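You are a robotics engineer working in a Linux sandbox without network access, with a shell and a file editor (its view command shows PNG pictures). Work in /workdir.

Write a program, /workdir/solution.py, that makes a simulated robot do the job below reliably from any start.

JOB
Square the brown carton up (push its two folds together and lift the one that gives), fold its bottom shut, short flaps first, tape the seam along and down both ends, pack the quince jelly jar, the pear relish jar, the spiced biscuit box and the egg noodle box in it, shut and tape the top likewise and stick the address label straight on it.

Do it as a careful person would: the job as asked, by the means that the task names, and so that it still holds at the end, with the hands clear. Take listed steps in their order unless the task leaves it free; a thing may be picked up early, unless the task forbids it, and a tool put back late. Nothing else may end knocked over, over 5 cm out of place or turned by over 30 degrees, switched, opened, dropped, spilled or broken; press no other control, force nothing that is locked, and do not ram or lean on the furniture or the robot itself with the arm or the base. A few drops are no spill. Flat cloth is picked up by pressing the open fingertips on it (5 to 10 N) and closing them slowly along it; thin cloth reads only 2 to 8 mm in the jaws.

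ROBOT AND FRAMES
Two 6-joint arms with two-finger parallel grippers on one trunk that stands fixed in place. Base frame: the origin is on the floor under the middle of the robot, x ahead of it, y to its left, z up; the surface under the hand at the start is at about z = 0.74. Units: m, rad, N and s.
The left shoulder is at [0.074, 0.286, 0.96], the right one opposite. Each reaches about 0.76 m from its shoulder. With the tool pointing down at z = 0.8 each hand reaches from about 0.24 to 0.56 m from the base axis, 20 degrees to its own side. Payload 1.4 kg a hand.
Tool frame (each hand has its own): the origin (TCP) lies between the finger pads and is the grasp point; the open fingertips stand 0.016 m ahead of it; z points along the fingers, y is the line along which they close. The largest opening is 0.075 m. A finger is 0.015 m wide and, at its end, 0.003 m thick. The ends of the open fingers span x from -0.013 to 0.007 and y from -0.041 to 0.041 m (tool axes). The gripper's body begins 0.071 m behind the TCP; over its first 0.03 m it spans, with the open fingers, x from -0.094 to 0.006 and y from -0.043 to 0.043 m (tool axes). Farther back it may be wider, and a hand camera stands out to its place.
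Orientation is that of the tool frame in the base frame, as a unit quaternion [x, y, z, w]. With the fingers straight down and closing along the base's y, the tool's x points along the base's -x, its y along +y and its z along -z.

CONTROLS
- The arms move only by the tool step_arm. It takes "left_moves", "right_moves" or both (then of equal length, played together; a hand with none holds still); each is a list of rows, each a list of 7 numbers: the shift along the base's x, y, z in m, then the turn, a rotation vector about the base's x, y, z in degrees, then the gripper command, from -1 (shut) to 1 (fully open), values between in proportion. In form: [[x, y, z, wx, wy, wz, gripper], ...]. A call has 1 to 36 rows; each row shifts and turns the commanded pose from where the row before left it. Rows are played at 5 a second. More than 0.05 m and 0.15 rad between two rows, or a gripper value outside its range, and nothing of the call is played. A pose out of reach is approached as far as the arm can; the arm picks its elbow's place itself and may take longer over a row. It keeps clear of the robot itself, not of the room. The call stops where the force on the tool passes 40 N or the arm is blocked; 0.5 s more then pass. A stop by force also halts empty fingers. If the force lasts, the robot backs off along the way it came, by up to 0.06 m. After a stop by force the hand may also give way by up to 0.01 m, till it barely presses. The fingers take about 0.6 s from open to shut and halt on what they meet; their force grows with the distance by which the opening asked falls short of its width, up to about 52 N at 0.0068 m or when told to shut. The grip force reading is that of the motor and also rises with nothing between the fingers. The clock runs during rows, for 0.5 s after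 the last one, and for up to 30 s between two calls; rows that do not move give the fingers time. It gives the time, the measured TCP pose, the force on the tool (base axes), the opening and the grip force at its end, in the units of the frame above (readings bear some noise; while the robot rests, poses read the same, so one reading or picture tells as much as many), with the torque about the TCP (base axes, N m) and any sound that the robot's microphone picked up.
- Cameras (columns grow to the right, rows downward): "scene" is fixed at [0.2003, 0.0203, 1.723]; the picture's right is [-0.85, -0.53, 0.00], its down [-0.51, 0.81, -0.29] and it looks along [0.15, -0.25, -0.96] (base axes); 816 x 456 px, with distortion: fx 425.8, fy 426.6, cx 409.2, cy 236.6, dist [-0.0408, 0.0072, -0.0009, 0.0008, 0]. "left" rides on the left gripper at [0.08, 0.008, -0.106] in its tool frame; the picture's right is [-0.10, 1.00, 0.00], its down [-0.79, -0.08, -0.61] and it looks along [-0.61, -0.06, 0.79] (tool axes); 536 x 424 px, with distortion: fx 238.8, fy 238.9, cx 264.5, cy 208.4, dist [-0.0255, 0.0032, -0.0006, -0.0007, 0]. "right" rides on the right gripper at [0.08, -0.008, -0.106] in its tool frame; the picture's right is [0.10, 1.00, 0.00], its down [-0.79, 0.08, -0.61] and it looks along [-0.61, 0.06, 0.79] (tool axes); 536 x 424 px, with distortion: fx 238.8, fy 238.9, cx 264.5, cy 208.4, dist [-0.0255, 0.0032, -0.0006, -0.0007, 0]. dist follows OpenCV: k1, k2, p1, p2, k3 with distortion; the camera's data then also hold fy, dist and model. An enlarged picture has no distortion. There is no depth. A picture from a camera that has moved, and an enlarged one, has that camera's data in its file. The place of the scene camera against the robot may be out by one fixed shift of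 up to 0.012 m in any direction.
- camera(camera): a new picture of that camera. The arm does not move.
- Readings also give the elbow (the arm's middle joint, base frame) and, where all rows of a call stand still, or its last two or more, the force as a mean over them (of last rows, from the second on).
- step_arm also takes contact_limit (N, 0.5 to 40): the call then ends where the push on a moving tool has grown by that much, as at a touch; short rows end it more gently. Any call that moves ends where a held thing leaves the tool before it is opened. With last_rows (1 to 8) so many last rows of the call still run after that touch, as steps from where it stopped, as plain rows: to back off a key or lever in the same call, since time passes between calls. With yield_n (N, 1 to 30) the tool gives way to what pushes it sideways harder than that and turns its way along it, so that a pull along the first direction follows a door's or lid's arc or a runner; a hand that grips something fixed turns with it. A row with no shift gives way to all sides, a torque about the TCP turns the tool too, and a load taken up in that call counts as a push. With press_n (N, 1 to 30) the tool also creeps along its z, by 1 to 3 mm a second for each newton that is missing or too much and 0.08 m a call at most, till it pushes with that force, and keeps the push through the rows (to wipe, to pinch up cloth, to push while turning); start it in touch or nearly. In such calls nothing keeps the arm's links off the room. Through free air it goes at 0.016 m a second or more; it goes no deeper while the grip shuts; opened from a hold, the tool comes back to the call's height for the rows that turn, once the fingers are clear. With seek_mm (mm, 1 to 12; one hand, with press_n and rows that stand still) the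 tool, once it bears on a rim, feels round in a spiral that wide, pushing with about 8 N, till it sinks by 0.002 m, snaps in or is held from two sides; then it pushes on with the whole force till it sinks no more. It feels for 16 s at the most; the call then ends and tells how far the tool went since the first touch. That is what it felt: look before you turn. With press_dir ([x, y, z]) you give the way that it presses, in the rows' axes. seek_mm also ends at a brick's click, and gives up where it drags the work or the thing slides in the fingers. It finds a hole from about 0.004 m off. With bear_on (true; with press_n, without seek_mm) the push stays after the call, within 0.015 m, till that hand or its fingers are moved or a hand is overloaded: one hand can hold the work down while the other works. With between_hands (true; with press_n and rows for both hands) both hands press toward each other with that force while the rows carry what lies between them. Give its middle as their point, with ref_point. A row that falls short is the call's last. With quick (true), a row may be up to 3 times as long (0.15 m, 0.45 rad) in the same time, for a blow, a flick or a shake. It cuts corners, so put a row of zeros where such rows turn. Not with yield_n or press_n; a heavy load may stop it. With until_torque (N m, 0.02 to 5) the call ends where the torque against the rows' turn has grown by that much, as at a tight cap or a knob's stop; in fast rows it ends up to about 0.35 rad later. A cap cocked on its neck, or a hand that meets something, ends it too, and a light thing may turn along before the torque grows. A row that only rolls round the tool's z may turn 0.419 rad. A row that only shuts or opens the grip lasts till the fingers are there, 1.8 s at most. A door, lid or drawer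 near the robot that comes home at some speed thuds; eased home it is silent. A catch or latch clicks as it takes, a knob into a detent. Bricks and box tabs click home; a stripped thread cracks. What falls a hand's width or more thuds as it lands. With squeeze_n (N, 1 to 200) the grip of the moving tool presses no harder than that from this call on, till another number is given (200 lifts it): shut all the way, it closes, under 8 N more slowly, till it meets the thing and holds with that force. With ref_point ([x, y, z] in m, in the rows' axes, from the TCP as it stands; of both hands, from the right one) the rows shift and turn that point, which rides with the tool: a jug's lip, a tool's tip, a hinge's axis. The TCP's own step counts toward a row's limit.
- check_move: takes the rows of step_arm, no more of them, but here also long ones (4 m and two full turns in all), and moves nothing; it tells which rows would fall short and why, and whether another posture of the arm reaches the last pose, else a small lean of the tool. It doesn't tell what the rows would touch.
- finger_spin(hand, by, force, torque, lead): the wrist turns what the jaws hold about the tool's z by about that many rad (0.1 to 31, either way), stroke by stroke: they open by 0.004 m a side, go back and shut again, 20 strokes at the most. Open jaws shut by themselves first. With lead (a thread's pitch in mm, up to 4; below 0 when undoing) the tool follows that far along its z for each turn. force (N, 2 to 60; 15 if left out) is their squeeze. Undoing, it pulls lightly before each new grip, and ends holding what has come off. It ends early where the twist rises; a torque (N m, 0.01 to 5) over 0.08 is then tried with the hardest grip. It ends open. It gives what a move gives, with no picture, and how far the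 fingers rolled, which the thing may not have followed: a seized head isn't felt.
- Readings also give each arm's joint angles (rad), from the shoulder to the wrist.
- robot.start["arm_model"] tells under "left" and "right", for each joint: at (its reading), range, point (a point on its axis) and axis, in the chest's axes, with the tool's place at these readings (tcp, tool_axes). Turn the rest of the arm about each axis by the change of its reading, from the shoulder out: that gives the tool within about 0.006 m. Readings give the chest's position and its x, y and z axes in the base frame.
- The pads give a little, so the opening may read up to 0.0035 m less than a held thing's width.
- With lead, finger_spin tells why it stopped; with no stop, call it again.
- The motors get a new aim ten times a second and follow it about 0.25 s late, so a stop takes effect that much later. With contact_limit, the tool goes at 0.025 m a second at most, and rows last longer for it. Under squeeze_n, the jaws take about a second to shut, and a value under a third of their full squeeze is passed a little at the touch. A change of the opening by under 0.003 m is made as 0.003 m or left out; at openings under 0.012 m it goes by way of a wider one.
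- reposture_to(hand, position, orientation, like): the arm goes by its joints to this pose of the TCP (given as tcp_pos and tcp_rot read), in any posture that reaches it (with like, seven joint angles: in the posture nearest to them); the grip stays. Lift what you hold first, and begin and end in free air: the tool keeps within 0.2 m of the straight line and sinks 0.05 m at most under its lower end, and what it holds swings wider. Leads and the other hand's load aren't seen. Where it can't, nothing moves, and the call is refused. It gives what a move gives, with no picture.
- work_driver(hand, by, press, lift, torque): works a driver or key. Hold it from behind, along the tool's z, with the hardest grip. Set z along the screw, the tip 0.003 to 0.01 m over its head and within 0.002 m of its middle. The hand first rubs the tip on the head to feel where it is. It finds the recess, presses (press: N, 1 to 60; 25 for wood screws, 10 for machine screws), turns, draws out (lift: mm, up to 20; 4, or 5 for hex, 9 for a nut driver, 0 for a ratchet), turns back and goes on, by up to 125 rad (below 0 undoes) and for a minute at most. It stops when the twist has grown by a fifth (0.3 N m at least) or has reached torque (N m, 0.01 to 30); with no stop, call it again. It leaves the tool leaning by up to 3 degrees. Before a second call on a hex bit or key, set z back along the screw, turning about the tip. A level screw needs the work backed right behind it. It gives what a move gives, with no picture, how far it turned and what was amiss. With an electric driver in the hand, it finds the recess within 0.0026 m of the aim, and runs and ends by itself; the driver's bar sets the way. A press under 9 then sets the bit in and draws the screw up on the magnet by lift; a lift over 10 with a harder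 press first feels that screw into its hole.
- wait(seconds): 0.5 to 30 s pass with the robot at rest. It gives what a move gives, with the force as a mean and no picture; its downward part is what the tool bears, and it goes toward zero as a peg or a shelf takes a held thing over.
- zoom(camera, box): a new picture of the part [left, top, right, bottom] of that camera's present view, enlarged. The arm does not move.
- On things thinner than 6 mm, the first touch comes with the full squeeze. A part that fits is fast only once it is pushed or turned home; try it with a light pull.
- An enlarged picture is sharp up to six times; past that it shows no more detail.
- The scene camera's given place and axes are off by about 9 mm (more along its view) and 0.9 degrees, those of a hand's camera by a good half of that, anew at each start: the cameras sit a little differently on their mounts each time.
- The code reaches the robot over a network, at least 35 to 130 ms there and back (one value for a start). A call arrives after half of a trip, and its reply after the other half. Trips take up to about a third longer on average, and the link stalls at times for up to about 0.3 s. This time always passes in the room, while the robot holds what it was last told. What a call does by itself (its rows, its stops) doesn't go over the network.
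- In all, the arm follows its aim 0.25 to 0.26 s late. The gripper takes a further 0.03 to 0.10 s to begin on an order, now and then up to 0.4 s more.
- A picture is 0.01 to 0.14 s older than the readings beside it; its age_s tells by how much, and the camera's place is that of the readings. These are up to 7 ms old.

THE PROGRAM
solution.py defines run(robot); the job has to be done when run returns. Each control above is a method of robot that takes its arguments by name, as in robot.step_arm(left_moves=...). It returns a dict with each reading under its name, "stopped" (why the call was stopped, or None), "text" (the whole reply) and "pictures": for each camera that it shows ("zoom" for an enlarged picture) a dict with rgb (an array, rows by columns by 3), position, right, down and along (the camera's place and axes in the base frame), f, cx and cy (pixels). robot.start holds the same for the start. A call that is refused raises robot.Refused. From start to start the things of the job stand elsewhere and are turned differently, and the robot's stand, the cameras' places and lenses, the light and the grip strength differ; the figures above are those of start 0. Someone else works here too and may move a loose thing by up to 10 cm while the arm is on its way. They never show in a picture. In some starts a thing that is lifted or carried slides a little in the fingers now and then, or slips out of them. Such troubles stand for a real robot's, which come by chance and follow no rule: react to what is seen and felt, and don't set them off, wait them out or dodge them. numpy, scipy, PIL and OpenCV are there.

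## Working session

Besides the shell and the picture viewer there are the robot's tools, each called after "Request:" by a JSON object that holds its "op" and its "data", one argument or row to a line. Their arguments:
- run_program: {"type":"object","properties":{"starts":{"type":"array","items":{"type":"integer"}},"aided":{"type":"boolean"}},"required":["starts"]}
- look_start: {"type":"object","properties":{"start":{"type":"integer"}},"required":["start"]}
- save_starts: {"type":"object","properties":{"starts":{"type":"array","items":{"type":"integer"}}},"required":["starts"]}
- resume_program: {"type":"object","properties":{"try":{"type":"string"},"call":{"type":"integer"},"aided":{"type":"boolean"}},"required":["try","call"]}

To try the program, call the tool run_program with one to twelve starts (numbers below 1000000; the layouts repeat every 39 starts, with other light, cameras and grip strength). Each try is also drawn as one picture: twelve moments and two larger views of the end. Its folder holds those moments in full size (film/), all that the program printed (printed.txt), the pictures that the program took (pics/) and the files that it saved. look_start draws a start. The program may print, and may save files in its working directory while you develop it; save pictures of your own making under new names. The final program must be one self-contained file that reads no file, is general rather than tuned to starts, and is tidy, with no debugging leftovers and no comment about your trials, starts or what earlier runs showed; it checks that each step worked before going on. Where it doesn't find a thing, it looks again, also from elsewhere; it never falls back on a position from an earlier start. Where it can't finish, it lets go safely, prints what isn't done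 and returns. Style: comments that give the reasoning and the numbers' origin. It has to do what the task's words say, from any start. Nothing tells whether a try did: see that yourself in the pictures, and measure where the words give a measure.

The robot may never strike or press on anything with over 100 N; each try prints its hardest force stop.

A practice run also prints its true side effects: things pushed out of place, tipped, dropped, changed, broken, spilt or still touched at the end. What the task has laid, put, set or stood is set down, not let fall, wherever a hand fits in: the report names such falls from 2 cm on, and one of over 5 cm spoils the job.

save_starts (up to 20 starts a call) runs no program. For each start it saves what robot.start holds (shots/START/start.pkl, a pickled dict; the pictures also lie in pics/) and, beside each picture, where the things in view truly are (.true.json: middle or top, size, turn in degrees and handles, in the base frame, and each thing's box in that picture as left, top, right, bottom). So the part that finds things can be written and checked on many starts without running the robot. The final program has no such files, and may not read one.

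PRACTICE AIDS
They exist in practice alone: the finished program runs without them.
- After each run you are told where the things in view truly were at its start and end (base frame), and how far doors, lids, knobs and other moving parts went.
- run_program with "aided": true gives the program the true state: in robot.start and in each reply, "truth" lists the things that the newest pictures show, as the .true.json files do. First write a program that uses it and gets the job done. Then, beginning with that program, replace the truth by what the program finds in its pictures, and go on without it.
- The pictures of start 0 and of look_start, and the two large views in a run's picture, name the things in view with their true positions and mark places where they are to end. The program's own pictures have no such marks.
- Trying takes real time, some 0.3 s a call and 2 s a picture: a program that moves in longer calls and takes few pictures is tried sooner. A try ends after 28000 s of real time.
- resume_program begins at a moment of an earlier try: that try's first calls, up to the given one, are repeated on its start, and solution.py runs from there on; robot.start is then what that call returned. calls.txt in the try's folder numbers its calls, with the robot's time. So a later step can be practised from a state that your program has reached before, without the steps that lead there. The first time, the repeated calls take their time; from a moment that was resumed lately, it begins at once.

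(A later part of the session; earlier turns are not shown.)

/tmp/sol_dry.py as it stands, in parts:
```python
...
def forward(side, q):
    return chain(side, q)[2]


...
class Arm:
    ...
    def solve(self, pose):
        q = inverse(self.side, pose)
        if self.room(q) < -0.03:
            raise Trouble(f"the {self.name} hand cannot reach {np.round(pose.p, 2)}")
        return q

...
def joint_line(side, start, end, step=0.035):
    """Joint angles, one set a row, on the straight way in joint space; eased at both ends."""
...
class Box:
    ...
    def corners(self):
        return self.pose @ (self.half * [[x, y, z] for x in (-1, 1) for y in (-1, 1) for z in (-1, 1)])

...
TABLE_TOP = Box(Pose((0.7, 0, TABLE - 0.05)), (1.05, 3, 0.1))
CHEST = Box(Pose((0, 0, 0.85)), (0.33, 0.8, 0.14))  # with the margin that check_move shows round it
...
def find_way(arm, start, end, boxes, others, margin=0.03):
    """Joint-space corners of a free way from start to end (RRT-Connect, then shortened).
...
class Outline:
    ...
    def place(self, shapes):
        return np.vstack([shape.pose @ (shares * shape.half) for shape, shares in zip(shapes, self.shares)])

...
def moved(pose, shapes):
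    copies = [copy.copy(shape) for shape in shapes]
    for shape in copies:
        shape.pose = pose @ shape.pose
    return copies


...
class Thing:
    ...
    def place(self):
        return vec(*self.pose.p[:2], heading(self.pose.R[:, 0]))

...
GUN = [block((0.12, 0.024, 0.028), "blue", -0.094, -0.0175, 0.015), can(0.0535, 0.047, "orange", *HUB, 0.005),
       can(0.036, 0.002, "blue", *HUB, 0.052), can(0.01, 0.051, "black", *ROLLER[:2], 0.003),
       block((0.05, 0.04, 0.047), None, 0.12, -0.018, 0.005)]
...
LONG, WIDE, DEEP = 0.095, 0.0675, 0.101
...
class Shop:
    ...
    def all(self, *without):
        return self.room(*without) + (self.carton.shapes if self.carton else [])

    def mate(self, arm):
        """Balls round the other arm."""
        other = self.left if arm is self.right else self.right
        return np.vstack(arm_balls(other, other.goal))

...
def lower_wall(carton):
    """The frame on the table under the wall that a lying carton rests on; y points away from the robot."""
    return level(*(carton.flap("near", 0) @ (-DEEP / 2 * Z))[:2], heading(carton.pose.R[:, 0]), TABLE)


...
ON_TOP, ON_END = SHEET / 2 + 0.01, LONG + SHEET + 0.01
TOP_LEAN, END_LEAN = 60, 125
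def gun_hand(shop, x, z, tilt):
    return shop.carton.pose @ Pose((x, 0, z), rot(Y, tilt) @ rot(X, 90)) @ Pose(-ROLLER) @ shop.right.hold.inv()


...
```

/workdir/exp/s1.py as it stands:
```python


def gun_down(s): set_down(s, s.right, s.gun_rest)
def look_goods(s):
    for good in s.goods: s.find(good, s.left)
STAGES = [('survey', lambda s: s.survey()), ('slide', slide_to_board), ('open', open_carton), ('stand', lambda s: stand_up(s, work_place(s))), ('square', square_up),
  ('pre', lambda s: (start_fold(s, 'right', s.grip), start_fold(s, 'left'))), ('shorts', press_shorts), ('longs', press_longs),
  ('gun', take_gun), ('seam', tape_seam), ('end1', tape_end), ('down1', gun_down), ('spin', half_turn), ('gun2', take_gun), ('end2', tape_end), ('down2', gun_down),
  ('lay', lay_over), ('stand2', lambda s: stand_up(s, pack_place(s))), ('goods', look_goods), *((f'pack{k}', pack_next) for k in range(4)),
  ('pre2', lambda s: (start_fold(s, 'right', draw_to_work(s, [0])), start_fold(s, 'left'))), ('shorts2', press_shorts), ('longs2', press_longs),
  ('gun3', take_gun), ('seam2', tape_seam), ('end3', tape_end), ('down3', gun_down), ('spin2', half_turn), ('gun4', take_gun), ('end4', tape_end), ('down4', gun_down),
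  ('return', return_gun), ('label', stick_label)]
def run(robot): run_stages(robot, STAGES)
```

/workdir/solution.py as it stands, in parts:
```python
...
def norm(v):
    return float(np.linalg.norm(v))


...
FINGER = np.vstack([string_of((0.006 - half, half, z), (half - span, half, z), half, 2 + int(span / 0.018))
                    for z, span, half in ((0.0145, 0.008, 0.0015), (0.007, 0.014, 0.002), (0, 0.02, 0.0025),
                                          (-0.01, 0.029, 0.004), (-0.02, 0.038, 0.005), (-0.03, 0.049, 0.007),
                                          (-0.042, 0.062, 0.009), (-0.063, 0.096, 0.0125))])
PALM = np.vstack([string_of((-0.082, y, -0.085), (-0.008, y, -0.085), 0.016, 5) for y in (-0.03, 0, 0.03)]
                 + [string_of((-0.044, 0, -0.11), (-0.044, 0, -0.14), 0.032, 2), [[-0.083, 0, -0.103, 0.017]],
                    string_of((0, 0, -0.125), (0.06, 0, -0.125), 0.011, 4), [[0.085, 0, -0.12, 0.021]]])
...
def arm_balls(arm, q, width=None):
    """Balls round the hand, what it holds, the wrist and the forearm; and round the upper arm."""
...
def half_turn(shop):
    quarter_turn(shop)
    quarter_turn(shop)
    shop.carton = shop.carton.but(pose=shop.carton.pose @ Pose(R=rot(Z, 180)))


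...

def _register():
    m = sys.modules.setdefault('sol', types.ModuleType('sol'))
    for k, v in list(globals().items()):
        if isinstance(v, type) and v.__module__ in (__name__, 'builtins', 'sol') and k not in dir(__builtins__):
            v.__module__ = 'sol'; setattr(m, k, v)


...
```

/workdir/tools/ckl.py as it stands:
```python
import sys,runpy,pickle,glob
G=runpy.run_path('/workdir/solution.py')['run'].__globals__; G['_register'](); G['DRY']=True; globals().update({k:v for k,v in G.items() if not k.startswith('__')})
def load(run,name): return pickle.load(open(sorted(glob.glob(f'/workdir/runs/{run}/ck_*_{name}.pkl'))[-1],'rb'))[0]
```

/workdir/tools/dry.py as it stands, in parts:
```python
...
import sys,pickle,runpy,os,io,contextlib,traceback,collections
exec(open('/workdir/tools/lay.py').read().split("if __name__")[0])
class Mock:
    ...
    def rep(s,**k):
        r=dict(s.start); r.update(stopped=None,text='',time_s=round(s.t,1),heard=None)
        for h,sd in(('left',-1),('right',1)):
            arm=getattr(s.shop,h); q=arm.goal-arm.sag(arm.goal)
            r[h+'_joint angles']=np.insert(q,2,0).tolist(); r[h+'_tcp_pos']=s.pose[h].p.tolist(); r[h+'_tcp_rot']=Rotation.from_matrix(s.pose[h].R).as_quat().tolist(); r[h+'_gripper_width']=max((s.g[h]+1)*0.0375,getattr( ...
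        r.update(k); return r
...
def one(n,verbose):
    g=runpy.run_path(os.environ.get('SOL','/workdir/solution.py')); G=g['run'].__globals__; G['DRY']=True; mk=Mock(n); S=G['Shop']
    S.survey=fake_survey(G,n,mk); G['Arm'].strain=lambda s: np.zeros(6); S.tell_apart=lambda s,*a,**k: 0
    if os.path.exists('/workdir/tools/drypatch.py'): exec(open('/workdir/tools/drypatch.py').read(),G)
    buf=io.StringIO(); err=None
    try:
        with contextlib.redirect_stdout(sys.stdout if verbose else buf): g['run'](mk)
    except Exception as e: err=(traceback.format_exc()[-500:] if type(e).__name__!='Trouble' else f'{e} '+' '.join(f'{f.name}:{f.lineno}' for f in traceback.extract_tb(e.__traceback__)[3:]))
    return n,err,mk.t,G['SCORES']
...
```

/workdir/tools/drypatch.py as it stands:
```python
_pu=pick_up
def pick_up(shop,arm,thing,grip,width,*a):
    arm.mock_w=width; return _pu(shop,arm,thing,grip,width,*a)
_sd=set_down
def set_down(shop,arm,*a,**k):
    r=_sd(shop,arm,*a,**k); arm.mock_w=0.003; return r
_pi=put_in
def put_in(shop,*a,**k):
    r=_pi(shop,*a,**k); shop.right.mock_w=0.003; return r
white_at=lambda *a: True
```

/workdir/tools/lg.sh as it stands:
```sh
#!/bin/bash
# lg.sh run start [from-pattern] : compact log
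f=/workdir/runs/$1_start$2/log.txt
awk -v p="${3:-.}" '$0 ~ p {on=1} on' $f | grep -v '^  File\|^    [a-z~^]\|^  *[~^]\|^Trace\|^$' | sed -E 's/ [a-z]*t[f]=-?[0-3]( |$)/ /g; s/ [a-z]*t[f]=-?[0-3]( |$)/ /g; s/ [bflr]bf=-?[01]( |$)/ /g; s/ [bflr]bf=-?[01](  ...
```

View /workdir/view/m.png

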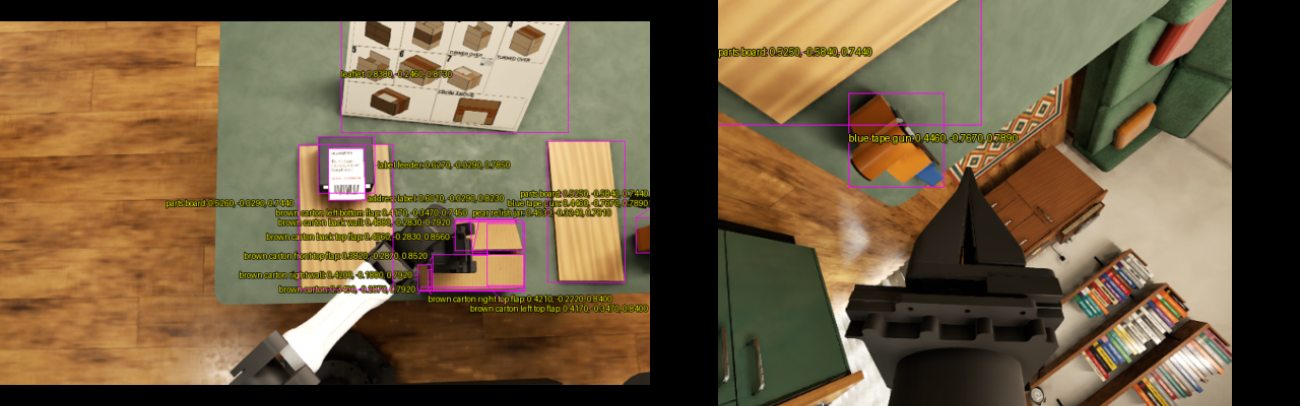

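```bash
cd /workdir; export OMP_NUM_THREADS=1; cat > /tmp/a.py <<'E'
exec(open('/workdir/tools/ckl.py').read())
s=load('053_start16','gun3'); r=s.right
goal=gun_hand(s,LONG-0.006,ON_TOP+0.02,TOP_LEAN)
way=find_way(r,r.goal,r.solve(goal),[TABLE_TOP,CHEST,*s.all()],s.mate(r))
print(np.degrees(way).round())
path=[q for a,b in zip(way,way[1:]) for q in joint_line(1,a,b)+[b]]
for k,q in enumerate(path):
    g=forward(1,q)@r.hold
    if k<12 or k%3==0: print(k+1,g.p.round(3),'x',g.R[:,0].round(2),'z',g.R[:,2].round(2),'low',round(min(sh.corners()[:,2].min() for sh in moved(g,GUN)),3))
import json; print(json.load(open('/workdir/runs/053_start16/pics/854_right.json')).keys())
E
python3 /tmp/a.py; grep -h "left the tool\|HELD" runs/04[4-9]*/log.txt runs/053*/log.txt | cut -c1-150 | head -50
```

```text
[[-47.  50.  63.  66.  90.  97.]
 [-30.  13.  91.  15. 113.  53.]
 [  2. -25. 139. -25.  98. -22.]
 [  8. -31. 154. -33.  97. -30.]]
1 [ 0.457 -0.572  0.826] x [ 0.79  0.61 -0.01] z [-0.02  0.04  1.  ] low 0.827
2 [ 0.463 -0.573  0.835] x [ 0.75  0.66 -0.04] z [-0.05  0.11  0.99] low 0.83
3 [ 0.471 -0.575  0.848] x [ 0.69  0.72 -0.08] z [-0.09  0.2   0.98] low 0.833
4 [ 0.479 -0.576  0.861] x [ 0.63  0.77 -0.13] z [-0.14  0.28  0.95] low 0.837
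5 [ 0.486 -0.578  0.876] x [ 0.57  0.8  -0.19] z [-0.19  0.36  0.91] low 0.841
6 [ 0.493 -0.579  0.891] x [ 0.52  0.81 -0.26] z [-0.24  0.43  0.87] low 0.847
7 [ 0.5   -0.58   0.908] x [ 0.48  0.82 -0.33] z [-0.29  0.5   0.82] low 0.855
8 [ 0.506 -0.581  0.926] x [ 0.44  0.81 -0.4 ] z [-0.34  0.56  0.76] low 0.864
9 [ 0.512 -0.581  0.946] x [ 0.4   0.78 -0.47] z [-0.38  0.61  0.69] low 0.875
10 [ 0.516 -0.581  0.967] x [ 0.38  0.75 -0.54] z [-0.43  0.66  0.62] low 0.888
11 [ 0.52  -0.581  0.988] x [ 0.36  0.71 -0.6 ] z [-0.46  0.7   0.54] low 0.902
12 [ 0.522 -0.58   1.006] x [ 0.36  0.67 -0.65] z [-0.49  0.73  0.48] low 0.913
13 [ 0.522 -0.579  1.016] x [ 0.36  0.65 -0.67] z [-0.5   0.74  0.44] low 0.919
16 [ 0.522 -0.553  1.019] x [ 0.25  0.63 -0.74] z [-0.57  0.71  0.41] low 0.913
19 [ 0.516 -0.496  1.027] x [ 0.02  0.49 -0.87] z [-0.73  0.6   0.32] low 0.902
22 [ 0.505 -0.449  1.037] x [-0.11  0.25 -0.96] z [-0.86  0.46  0.22] low 0.898
25 [ 0.491 -0.408  1.05 ] x [-0.13 -0.06 -0.99] z [-0.95  0.3   0.11] low 0.893
28 [ 0.476 -0.374  1.065] x [-0.05 -0.33 -0.94] z [-0.99  0.14  0.01] low 0.9
31 [ 0.469 -0.364  1.06 ] x [-0.03 -0.39 -0.92] z [-1.    0.09 -0.01] low 0.895
34 [ 0.445 -0.339  1.024] x [ 0.01 -0.5  -0.87] z [-1.   -0.01 -0.  ] low 0.861
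dict_keys(['position', 'right', 'down', 'along', 'f', 'cx', 'cy', 'fy', 'dist', 'model', 'age_s'])
[271 439s] HELD q=0.53 n=3 slid=[-1.3  0.2  0.9] +-[1.  0.9 0.7] w=0.0218 F=[ 1.9 -0.3 -1.3] <_held:2266>
[299 483s] HELD q=0.42 n=3 slid=[-0.3 -0.6 -0.5] +-[0.9 0.6 0.4] w=0.0218 F=[-1.5  0.  -0.6] <_held:2266>
[277 455s] HELD q=0.35 n=3 slid=[-5.5 -1.9 -4.8] +-[1.6 1.8 1.7] w=0.0218 F=[-0.5 -0.1 -1.9] <_held:2266>
[306 501s] HELD q=0.34 n=3 slid=[-0.6  2.9  2.7] +-[1.2 0.8 0.6] w=0.0218 F=[-0.1  0.2 -2. ] <_held:2266>
[266 436s] HELD q=0.44 n=3 slid=[4.2 0.8 0.4] +-[1.  1.  0.7] w=0.0218 F=[ 0.7 -0.2 -0.9] <_held:2413>
[308 466s] HELD q=0.49 n=3 slid=[ 0.3 -0.7 -1.5] +-[1.  0.7 0.4] w=0.0218 F=[-1.4  0.1 -1. ] <_held:2413>
[266 436s] HELD q=0.48 n=3 slid=[-0.7  1.7 -5. ] +-[0.9 1.1 0.7] w=0.0218 F=[ 0.7 -0.2 -1.1] <_held:2418>
[296 483s] HELD q=0.40 n=3 slid=[6.2 0.5 1.9] +-[0.8 0.6 0.4] w=0.0218 F=[ 1.5 -0.2 -1. ] <_held:2418>
[395 632s] HELD q=0.43 n=3 slid=[-1.   1.9  0.9] +-[0.9 0.6 0.4] w=0.0218 F=[ 0.6 -0.2 -1.1] <_held:2418>
[492 772s] HELD q=0.55 n=2 slid=[  4.   -7.8 -11.4] +-[1.4 2.5 1.8] w=0.0492 F=[-2.  -0.5  4.6] <_held:2418>
[522 813s] HELD q=0.70 n=1 slid=[-0.9  0.8  3.9] +-[1.4 2.2 1.7] w=0.0496 F=[ 1.2  0.5 -6.6] <_held:2418>
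[559 858s] HELD q=0.86 n=2 slid=[-2.5  2.2  0.8] +-[1.3 1.9 1.5] w=0.0582 F=[-1.7 -3.6  4.4] <_held:2418>
[605 927s]    STOP stopped in row 6 (left hand): the held thing left the tool; the commanded pose is now the measured one <pick_up:1890 relay:2232>
[626 958s]    STOP stopped in row 6 (right hand): the held thing left the tool; the commanded pose is now the measured one <pick_up:1890 pack_next:227
[646 981s] HELD q=0.82 n=1 slid=[ 1.7  1.4 -0.3] +-[1.5 2.  1.8] w=0.0462 F=[ 0.5 -0.3 -0.2] <_held:2418>
[293 478s] HELD q=0.51 n=3 slid=[-4.7  0.8 -3. ] +-[1.2 1.  0.9] w=0.0220 F=[ 9.6 -0.  -1.5] <_held:2608>
[323 525s] HELD q=0.46 n=3 slid=[-0.6  1.1  0.5] +-[1.  1.2 0.9] w=0.0220 F=[ 2.2  0.1 -0.3] <_held:2608>
[424 668s] HELD q=0.46 n=3 slid=[-2.7  0.4 -1.8] +-[1.  1.4 0.9] w=0.0218 F=[-0.6 -0.3 -0.5] <_held:2608>
[535 822s] HELD q=0.53 n=2 slid=[-2.2  4.8 -0.7] +-[1.3 2.2 1.8] w=0.0495 F=[ 0.2  0.5 -0.4] <_held:2608>
[568 866s] HELD q=0.68 n=1 slid=[-0.9  2.4 -0.3] +-[1.5 2.3 1.8] w=0.0499 F=[ 0.6  0.3 -0.8] <_held:2608>
[599 905s] HELD q=0.83 n=2 slid=[-2.5  5.8  0.8] +-[1.3 2.  1.4] w=0.0580 F=[-0.  -0.  -0.1] <_held:2608>
[658 991s] HELD q=0.77 n=2 slid=[1.2 8.  2.1] +-[1.5 1.9 1.8] w=0.0466 F=[ 0.7  0.3 -1.1] <_held:2608>
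[816 1205s]    STOP stopped in row 7 (right hand): the held thing left the tool; the commanded pose is now the measured one <go:1311 bring_gun:2019>
[289 471s] HELD q=0.50 n=3 slid=[-3.2 -0.8  0.3] +-[1.  0.9 0.6] w=0.0218 F=[ 3.4 -0.8 -0.6] <_held:2608>
[319 518s] HELD q=0.42 n=3 slid=[ 0.5 -1.9 -0.7] +-[1.  0.6 0.4] w=0.0218 F=[-2.7 -0.1 -0. ] <_held:2608>
[298 483s] HELD q=0.52 n=3 slid=[ 1.1  0.5 -6.2] +-[0.9 0.7 0.5] w=0.0218 F=[ 3.9  0.1 -1.6] <_held:2608>
[327 527s] HELD q=0.48 n=3 slid=[-0.2  1.4  0.2] +-[0.8 0.6 0.4] w=0.0218 F=[-0.4 -0.   0. ] <_held:2608>
```

```bash
cd /workdir; export OMP_NUM_THREADS=1; cat > tools/dryck.py <<'E'
"""exec me; s=mock(run,ck) gives a shop on the kinematic mock at a checkpoint"""
exec(open('/workdir/tools/dry.py').read().split("if __name__")[0])
G=runpy.run_path('/workdir/solution.py')['run'].__globals__; G['_register'](); G['DRY']=True; globals().update({k:v for k,v in G.items() if not k.startswith('__')})
G['Arm'].strain=lambda s: np.zeros(6); G['Shop'].tell_apart=lambda s,*a,**k: 0; exec(open('/workdir/tools/drypatch.py').read(),G)
def mock(run,name):
    import glob
    s=pickle.load(open(sorted(glob.glob(f'/workdir/runs/{run}/ck_*_{name}.pkl'))[-1],'rb'))[0]; mk=Mock(0); mk.shop=s; s.rig.robot=G['PX']=G['Proxy'](mk)
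    rep=mk.rep
    def r2(**k):
        r=rep(**k)
        for a in s.rig.arms: r[a.name+'_joint angles']=(np.array(r[a.name+'_joint angles'])-np.insert(a.offset,2,0)).tolist()
        return r
    mk.rep=r2; return s
E
cat > /tmp/a.py <<'E'
exec(open('/workdir/tools/dryck.py').read())
for run,row in(('053_start9',18),('053_start28',32)):
    s=mock(run,'down1'); p0=G['Rig'].play
    def play(self,paths,*a,**k):
        if list(paths)==[self.left]:
            R=np.vstack(arm_balls(self.right,self.right.goal)); out=[]
            for q in paths[self.left]:
                L=np.vstack(arm_balls(self.left,q)); d=np.linalg.norm(L[:,None,:3]-R[:,:3],axis=2)-L[:,3:]-R[:,3]; i,j=np.unravel_index(d.argmin(),d.shape); out.append(f'{d.min()*1000:.0f}({i-len(L)},{j-len(R)})')
            print(len(out),' '.join(out))
        return p0(self,paths,*a,**k)
    G['Rig'].play=play; half_turn(s); G['Rig'].play=p0
print(len(FINGER),len(PALM))
E
python3 /tmp/a.py | cut -c1-700
```

```text
Traceback (most recent call last):
  File "/tmp/a.py", line 1, in <module>
    exec(open('/workdir/tools/dryck.py').read())
    ~~~~^^^^^^^^^^^^^^^^^^^^^^^^^^^^^^^^^^^^^^^^
  File "<string>", line 2, in <module>
  File "<string>", line 3
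    exec(open('/workdir/tools/lay.py').read().split("
                                                    ^
SyntaxError: unterminated string literal (detected at line 3)
```

```bash
cd /workdir; export OMP_NUM_THREADS=1; sed -i "2s/split(\"if __name__\")/split(\"\\\\nif __name__\")/" tools/dryck.py; python3 /tmp/a.py | cut -c1-700
```

```text
choose l 1.17 #196/540 az=-30 tilt=60 x=[-0.1  0.6 -0.8] 0.2s  <quarter_turn:2116>
choose r 1.02 #341/720 az=60 tilt=8 x=[-0.9 -0.5 -0.1] 0.3s  <quarter_turn:2116>
39 355(-16,-6) 351(-16,-6) 347(-16,-6) 344(-16,-6) 342(-16,-6) 341(-16,-6) 341(-16,-6) 342(-16,-6) 343(-16,-6) 345(-16,-5) 345(-16,-5) 345(-16,-5) 342(-16,-5) 335(-16,-6) 326(-16,-6) 319(-16,-6) 312(-34,-4) 295(-34,-4) 278(-36,-4) 255(-39,-3) 231(-38,-4) 207(-39,-4) 184(-39,-4) 163(-39,-4) 144(-39,-5) 124(-39,-5) 110(-39,-5) 104(-39,-5) 104(-39,-5) 108(-39,-5) 115(-39,-5) 126(-39,-6) 136(-39,-6) 146(-38,-6) 156(-38,-6) 167(-38,-6) 177(-38,-6) 181(-38,-6) 181(-38,-6)
choose l 1.18 #14/540 az=0 tilt=30 x=[-0.4  0.9 -0.2] 0.2s  <quarter_turn:2116>
choose r 1.07 #192/720 az=30 tilt=8 x=[-0.9  0.5 -0.1] 0.3s  <quarter_turn:2116>
38 175(-38,-16) 189(-38,-16) 206(-38,-16) 224(-38,-16) 241(-38,-16) 259(-38,-16) 273(-38,-16) 279(-39,-16) 279(-39,-16) 267(-38,-16) 242(-38,-16) 212(-38,-16) 185(-38,-16) 160(-38,-16) 140(-38,-16) 116(-13,-16) 89(-13,-16) 69(-13,-16) 61(-13,-16) 60(-13,-16) 60(-13,-16) 53(-13,-16) 42(-13,-16) 33(-13,-16) 30(-13,-16) 33(-13,-16) 36(-13,-16) 36(-13,-16) 34(-13,-16) 28(-13,-16) 21(-13,-16) 15(-13,-16) 8(-13,-16) 2(-13,-16) -4(-13,-16) -8(-13,-16) -10(-13,-16) -10(-13,-16)
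choose l 1.13 #193/540 az=-30 tilt=60 x=[ 0.2  0.9 -0.4] 0.2s  <quarter_turn:2116>
choose r 1.02 #164/720 az=30 tilt=2 x=[-0.9 -0.5 -0. ] 0.4s  <quarter_turn:2116>
34 359(-16,-6) 356(-16,-6) 352(-16,-6) 349(-16,-6) 348(-16,-6) 348(-16,-6) 348(-16,-6) 348(-16,-6) 345(-16,-6) 340(-16,-6) 335(-16,-6) 333(-16,-6) 331(-16,-6) 330(-16,-6) 331(-16,-6) 321(-34,-5) 312(-34,-5) 300(-38,-4) 283(-38,-4) 267(-38,-4) 251(-38,-4) 237(-38,-4) 224(-38,-5) 211(-38,-5) 201(-38,-5) 197(-38,-5) 197(-38,-5) 191(-38,-5) 182(-38,-5) 169(-38,-6) 160(-38,-6) 156(-38,-6) 156(-38,-6) 156(-38,-6)
choose l 1.17 #14/540 az=0 tilt=30 x=[-0.4  0.9 -0.2] 0.2s  <quarter_turn:2116>
choose r 1.07 #56/720 az=0 tilt=8 x=[-1.   0.  -0.1] 0.3s  <quarter_turn:2116>
41 153(-69,-16) 133(-39,-16) 108(-39,-16) 86(-39,-16) 68(-38,-16) 59(-38,-16) 64(-38,-16) 71(-39,-11) 64(-39,-11) 67(-39,-10) 73(-67,-12) 85(-67,-11) 100(-67,-11) 118(-67,-11) 127(-67,-10) 127(-67,-10) 114(-67,-10) 92(-67,-10) 72(-67,-10) 56(-39,-8) 40(-39,-8) 35(-39,-8) 34(-98,-16) 41(-28,-8) 45(-39,-3) 48(-39,-3) 50(-39,-4) 51(-39,-4) 51(-39,-4) 51(-39,-4) 53(-38,-4) 53(-38,-4) 44(-27,-16) 31(-28,-16) 20(-28,-16) 14(-28,-16) 15(-28,-16) 15(-13,-16) 8(-13,-16) 5(-13,-16) 5(-13,-16)
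30 23
```

```bash
cd /workdir; export OMP_NUM_THREADS=1; (for n in 23 0; do python3 tools/dry.py -v $n | grep 'WHY\|label\|choose . \(-\|0\.[0-4]\)' | cut -c1-190; done > /tmp/o1 &  for n in 31 6; do python3 tools/dry.py -v $n | grep 'WHY\|label\|relay\|choose . \(-\|0\.[0-4]\)' | cut -c1-190; done > /tmp/o2; wait); cat /tmp/o1 /tmp/o2; W=200 tools/lg.sh 053 11 | tail -12; cat > /tmp/a.py <<'E'
exec(open('/workdir/tools/ckl.py').read())
s=load('053_start11','slide')
for t in s.things: print(t.name,t.pose and t.place.round(3))
print(s.edge.p,lower_wall(s.carton).p)
E
python3 /tmp/a.py
```

```text
choose r 0.09 #12/30 az=0 tilt=10 x=[-1.  -0.  -0.2] 0.0s s3:touch8 0.001, s3:touch10 0.014, s3:touch9 0.015 <take_flap:1632>
choose l -0.52 #17/20 az=-90 tilt=70 x=[-0.   0.3 -0.9] 0.0s s3:white -0.006, s3:black -0.005, s3:touch7 0.001 <take_flap:1632>
label 0.53 ('right', array([ 0.47,  0.81, -0.34]), 0)
NOTE label  l: F=[0. 0. 0.] err=[-0. -0. -0.] w=0.0400 r: F=[0. 0. 0.] err=[-0. -0. -0.] w=0.0030 
  WHY s0:far, s1:far, s2:far <plan_dabs:2409>
  WHY s0:far, s1:far, s2:far <plan_dabs:2409>
  WHY s0:far, s1:far, s2:far <plan_dabs:2409>
FAIL [23] left hand has no room to work stick_label:2427 plan_dabs:2409 :2586 choose:1300
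label median 0.53 worst 0.53(23)
choose r 0.09 #12/30 az=0 tilt=10 x=[-1.  -0.  -0.2] 0.0s s3:touch8 0.001, s3:touch10 0.014, s3:touch9 0.015 <take_flap:1632>
choose l -0.48 #17/20 az=-90 tilt=70 x=[-0.   0.3 -0.9] 0.0s s3:white -0.006, s3:black -0.004, s3:touch7 0.001 <take_flap:1632>
label 0.59 ('left', array([ 0.94,  0.  , -0.34]), 0)
NOTE label  l: F=[0. 0. 0.] err=[-0.  0. -0.] w=0.0030 r: F=[0. 0. 0.] err=[-0.  0. -0.] w=0.0480 
done to label call 462 t=1059
label median 0.59 worst 0.59(0)
choose r -0.34 #27/30 az=-44 tilt=30 x=[-0.6  0.6 -0.5] 0.1s s8:touch9 -0.004, s8:touch8 0.014, s6:touch9 0.015 <take_flap:1632>
choose r 0.09 #2/30 az=0 tilt=10 x=[-1.  -0.  -0.2] 0.0s s3:touch8 0.001, s1:J4 0.01, s3:touch9 0.005 <take_flap:1632>
relay a jar 1.0 ('left', array([ 0.  ,  0.26, -0.97]))
relay the noodle box 1.0 ('left', array([-0.26,  0.  , -0.97]))
relay a jar 1.0 ('left', array([ 0.  ,  0.26, -0.97]))
relay the biscuit box 1.0 ('left', array([ 0.5 , -0.  , -0.87]))
label 0.59 ('left', array([ 0.94,  0.  , -0.34]), 0)
NOTE label  l: F=[0. 0. 0.] err=[-0.  0. -0.] w=0.0030 r: F=[0. 0. 0.] err=[-0.  0. -0.] w=0.0480 
done to label call 517 t=1177
label median 0.59 worst 0.59(31)
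choose r 0.09 #12/30 az=0 tilt=10 x=[-1.  -0.  -0.2] 0.0s s3:touch8 0.001, s1:J4 0.10, s3:touch9 0.014 <take_flap:1632>
relay the biscuit box 0.08 ('left', array([-0.26,  0.  , -0.97]))
relay the noodle box 1.0 ('left', array([-0.  , -0.26, -0.97]))
relay a jar 1.0 ('left', array([-0.66, -0.38, -0.64]))
relay a jar 1.0 ('left', array([-0.45, -0.45, -0.77]))
choose l -0.17 #17/20 az=-90 tilt=70 x=[-0.   0.3 -0.9] 0.0s s3:white -0.002, s3:black -0.001, s3:touch7 0.001 <take_flap:1632>
label -0.6 None
FAIL [6] label is out of reach stick_label:2417 plan_label:2367
relay median 1.0 worst 0.08(6) 1.0(6) 1.0(6) 1.0(6)
label median -0.6 worst -0.6(6)
[36 63s] choose r 1.37 #1/20 az=6 tilt=5 x=[-0.8 0.6 -0.1] 0.0s <slide_to_board:1487>
[39 91s] SEE q=0.64 n=2 d=[-1. 0.] p=[0.35 -0.364 0.746] yaw=-63.6 skew=88.0 | C=[0.353, -0.291, 0.742] yaw=-66 tilt=0 lw=2 <carton_moved:1439>
[46 100s] SEE q=0.68 n=2 d=[-10. -5.] p=[0.378 -0.273 0.746] yaw=-75.6 skew=88.0 | C=[0.403, -0.21, 0.742] yaw=-78 tilt=0 lw=2 <slide_to_board:1498>
[46 100s] == ck slide
[46 100s] choose r 1.40 #4/8 az=61 tilt=28 x=[-0.9 -0.2 -0.3] 0.0s <push_folds:1554>
[54 110s] SEE q=0.68 n=2 d=[-1. 2.] p=[0.377 -0.271 0.746] yaw=-76.1 skew=87.7 | C=[0.402, -0.207, 0.742] yaw=-79 tilt=0 lw=2 <push_folds:1561>
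[54 110s] WHY s0:touch5 -0.016, s1:chest -0.015, s0:touch7 -0.012 <pin_lower_flap:1524>
[54 110s] WHY s0:touch5 -0.015, s0:touch7 -0.013, s0:touch3 -0.010 <pin_lower_flap:1524>
[54 110s] WHY s0:touch7 -0.014, s0:touch5 -0.013, s0:touch3 -0.005 <pin_lower_flap:1524>
[54 110s] Traceback (most recent call last):
sol.Trouble: the left hand has no room to work
[55 110s] NOTE failed l: F=[0.5 -0. -2.8] err=[-1. 1. 4.] w=0.0751 r: F=[-0.9 4.9 -1. ] err=[-2. -4. -2.] w=0.0751 C=[0.402, -0.207, 0.742] yaw=-79 tilt=0 lw=2
the biscuit box [  0.436  -0.034 104.343]
the noodle box [  0.41    0.073 104.084]
a jar [0.494 0.083 0.   ]
a jar [ 0.516 -0.011  0.   ]
the label feeder [   0.308   -0.012 -166.488]
the tape gun [ 0.413 -0.645 21.714]
the card [ 0.6   -0.315  2.   ]
the parts board [  0.379   0.005 103.659]
the tape gun's board [  0.408  -0.645 111.054]
[ 0.195 -0.335  0.74 ] [ 0.4101 -0.1953  0.74  ]
```

```bash
cd /workdir; ls; wc -l src/*.py exp/s1.py
```

```text
__pycache__
exp
mk.sh
pics
runs
shots
solution.py
src
start0
tools
view
   171 src/a_math.py
   270 src/b_rig.py
   187 src/c_calib.py
   179 src/d_space.py
   164 src/dev0.py
    58 src/dev1.py
   213 src/e_sight.py
   188 src/f_things.py
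   241 src/g_shop.py
   140 src/h_square.py
   307 src/i_flaps.py
   293 src/j_tape.py
   133 src/k_pack.py
   143 src/l_label.py
   173 src/z_dev.py
    13 exp/s1.py
  2873 total
```

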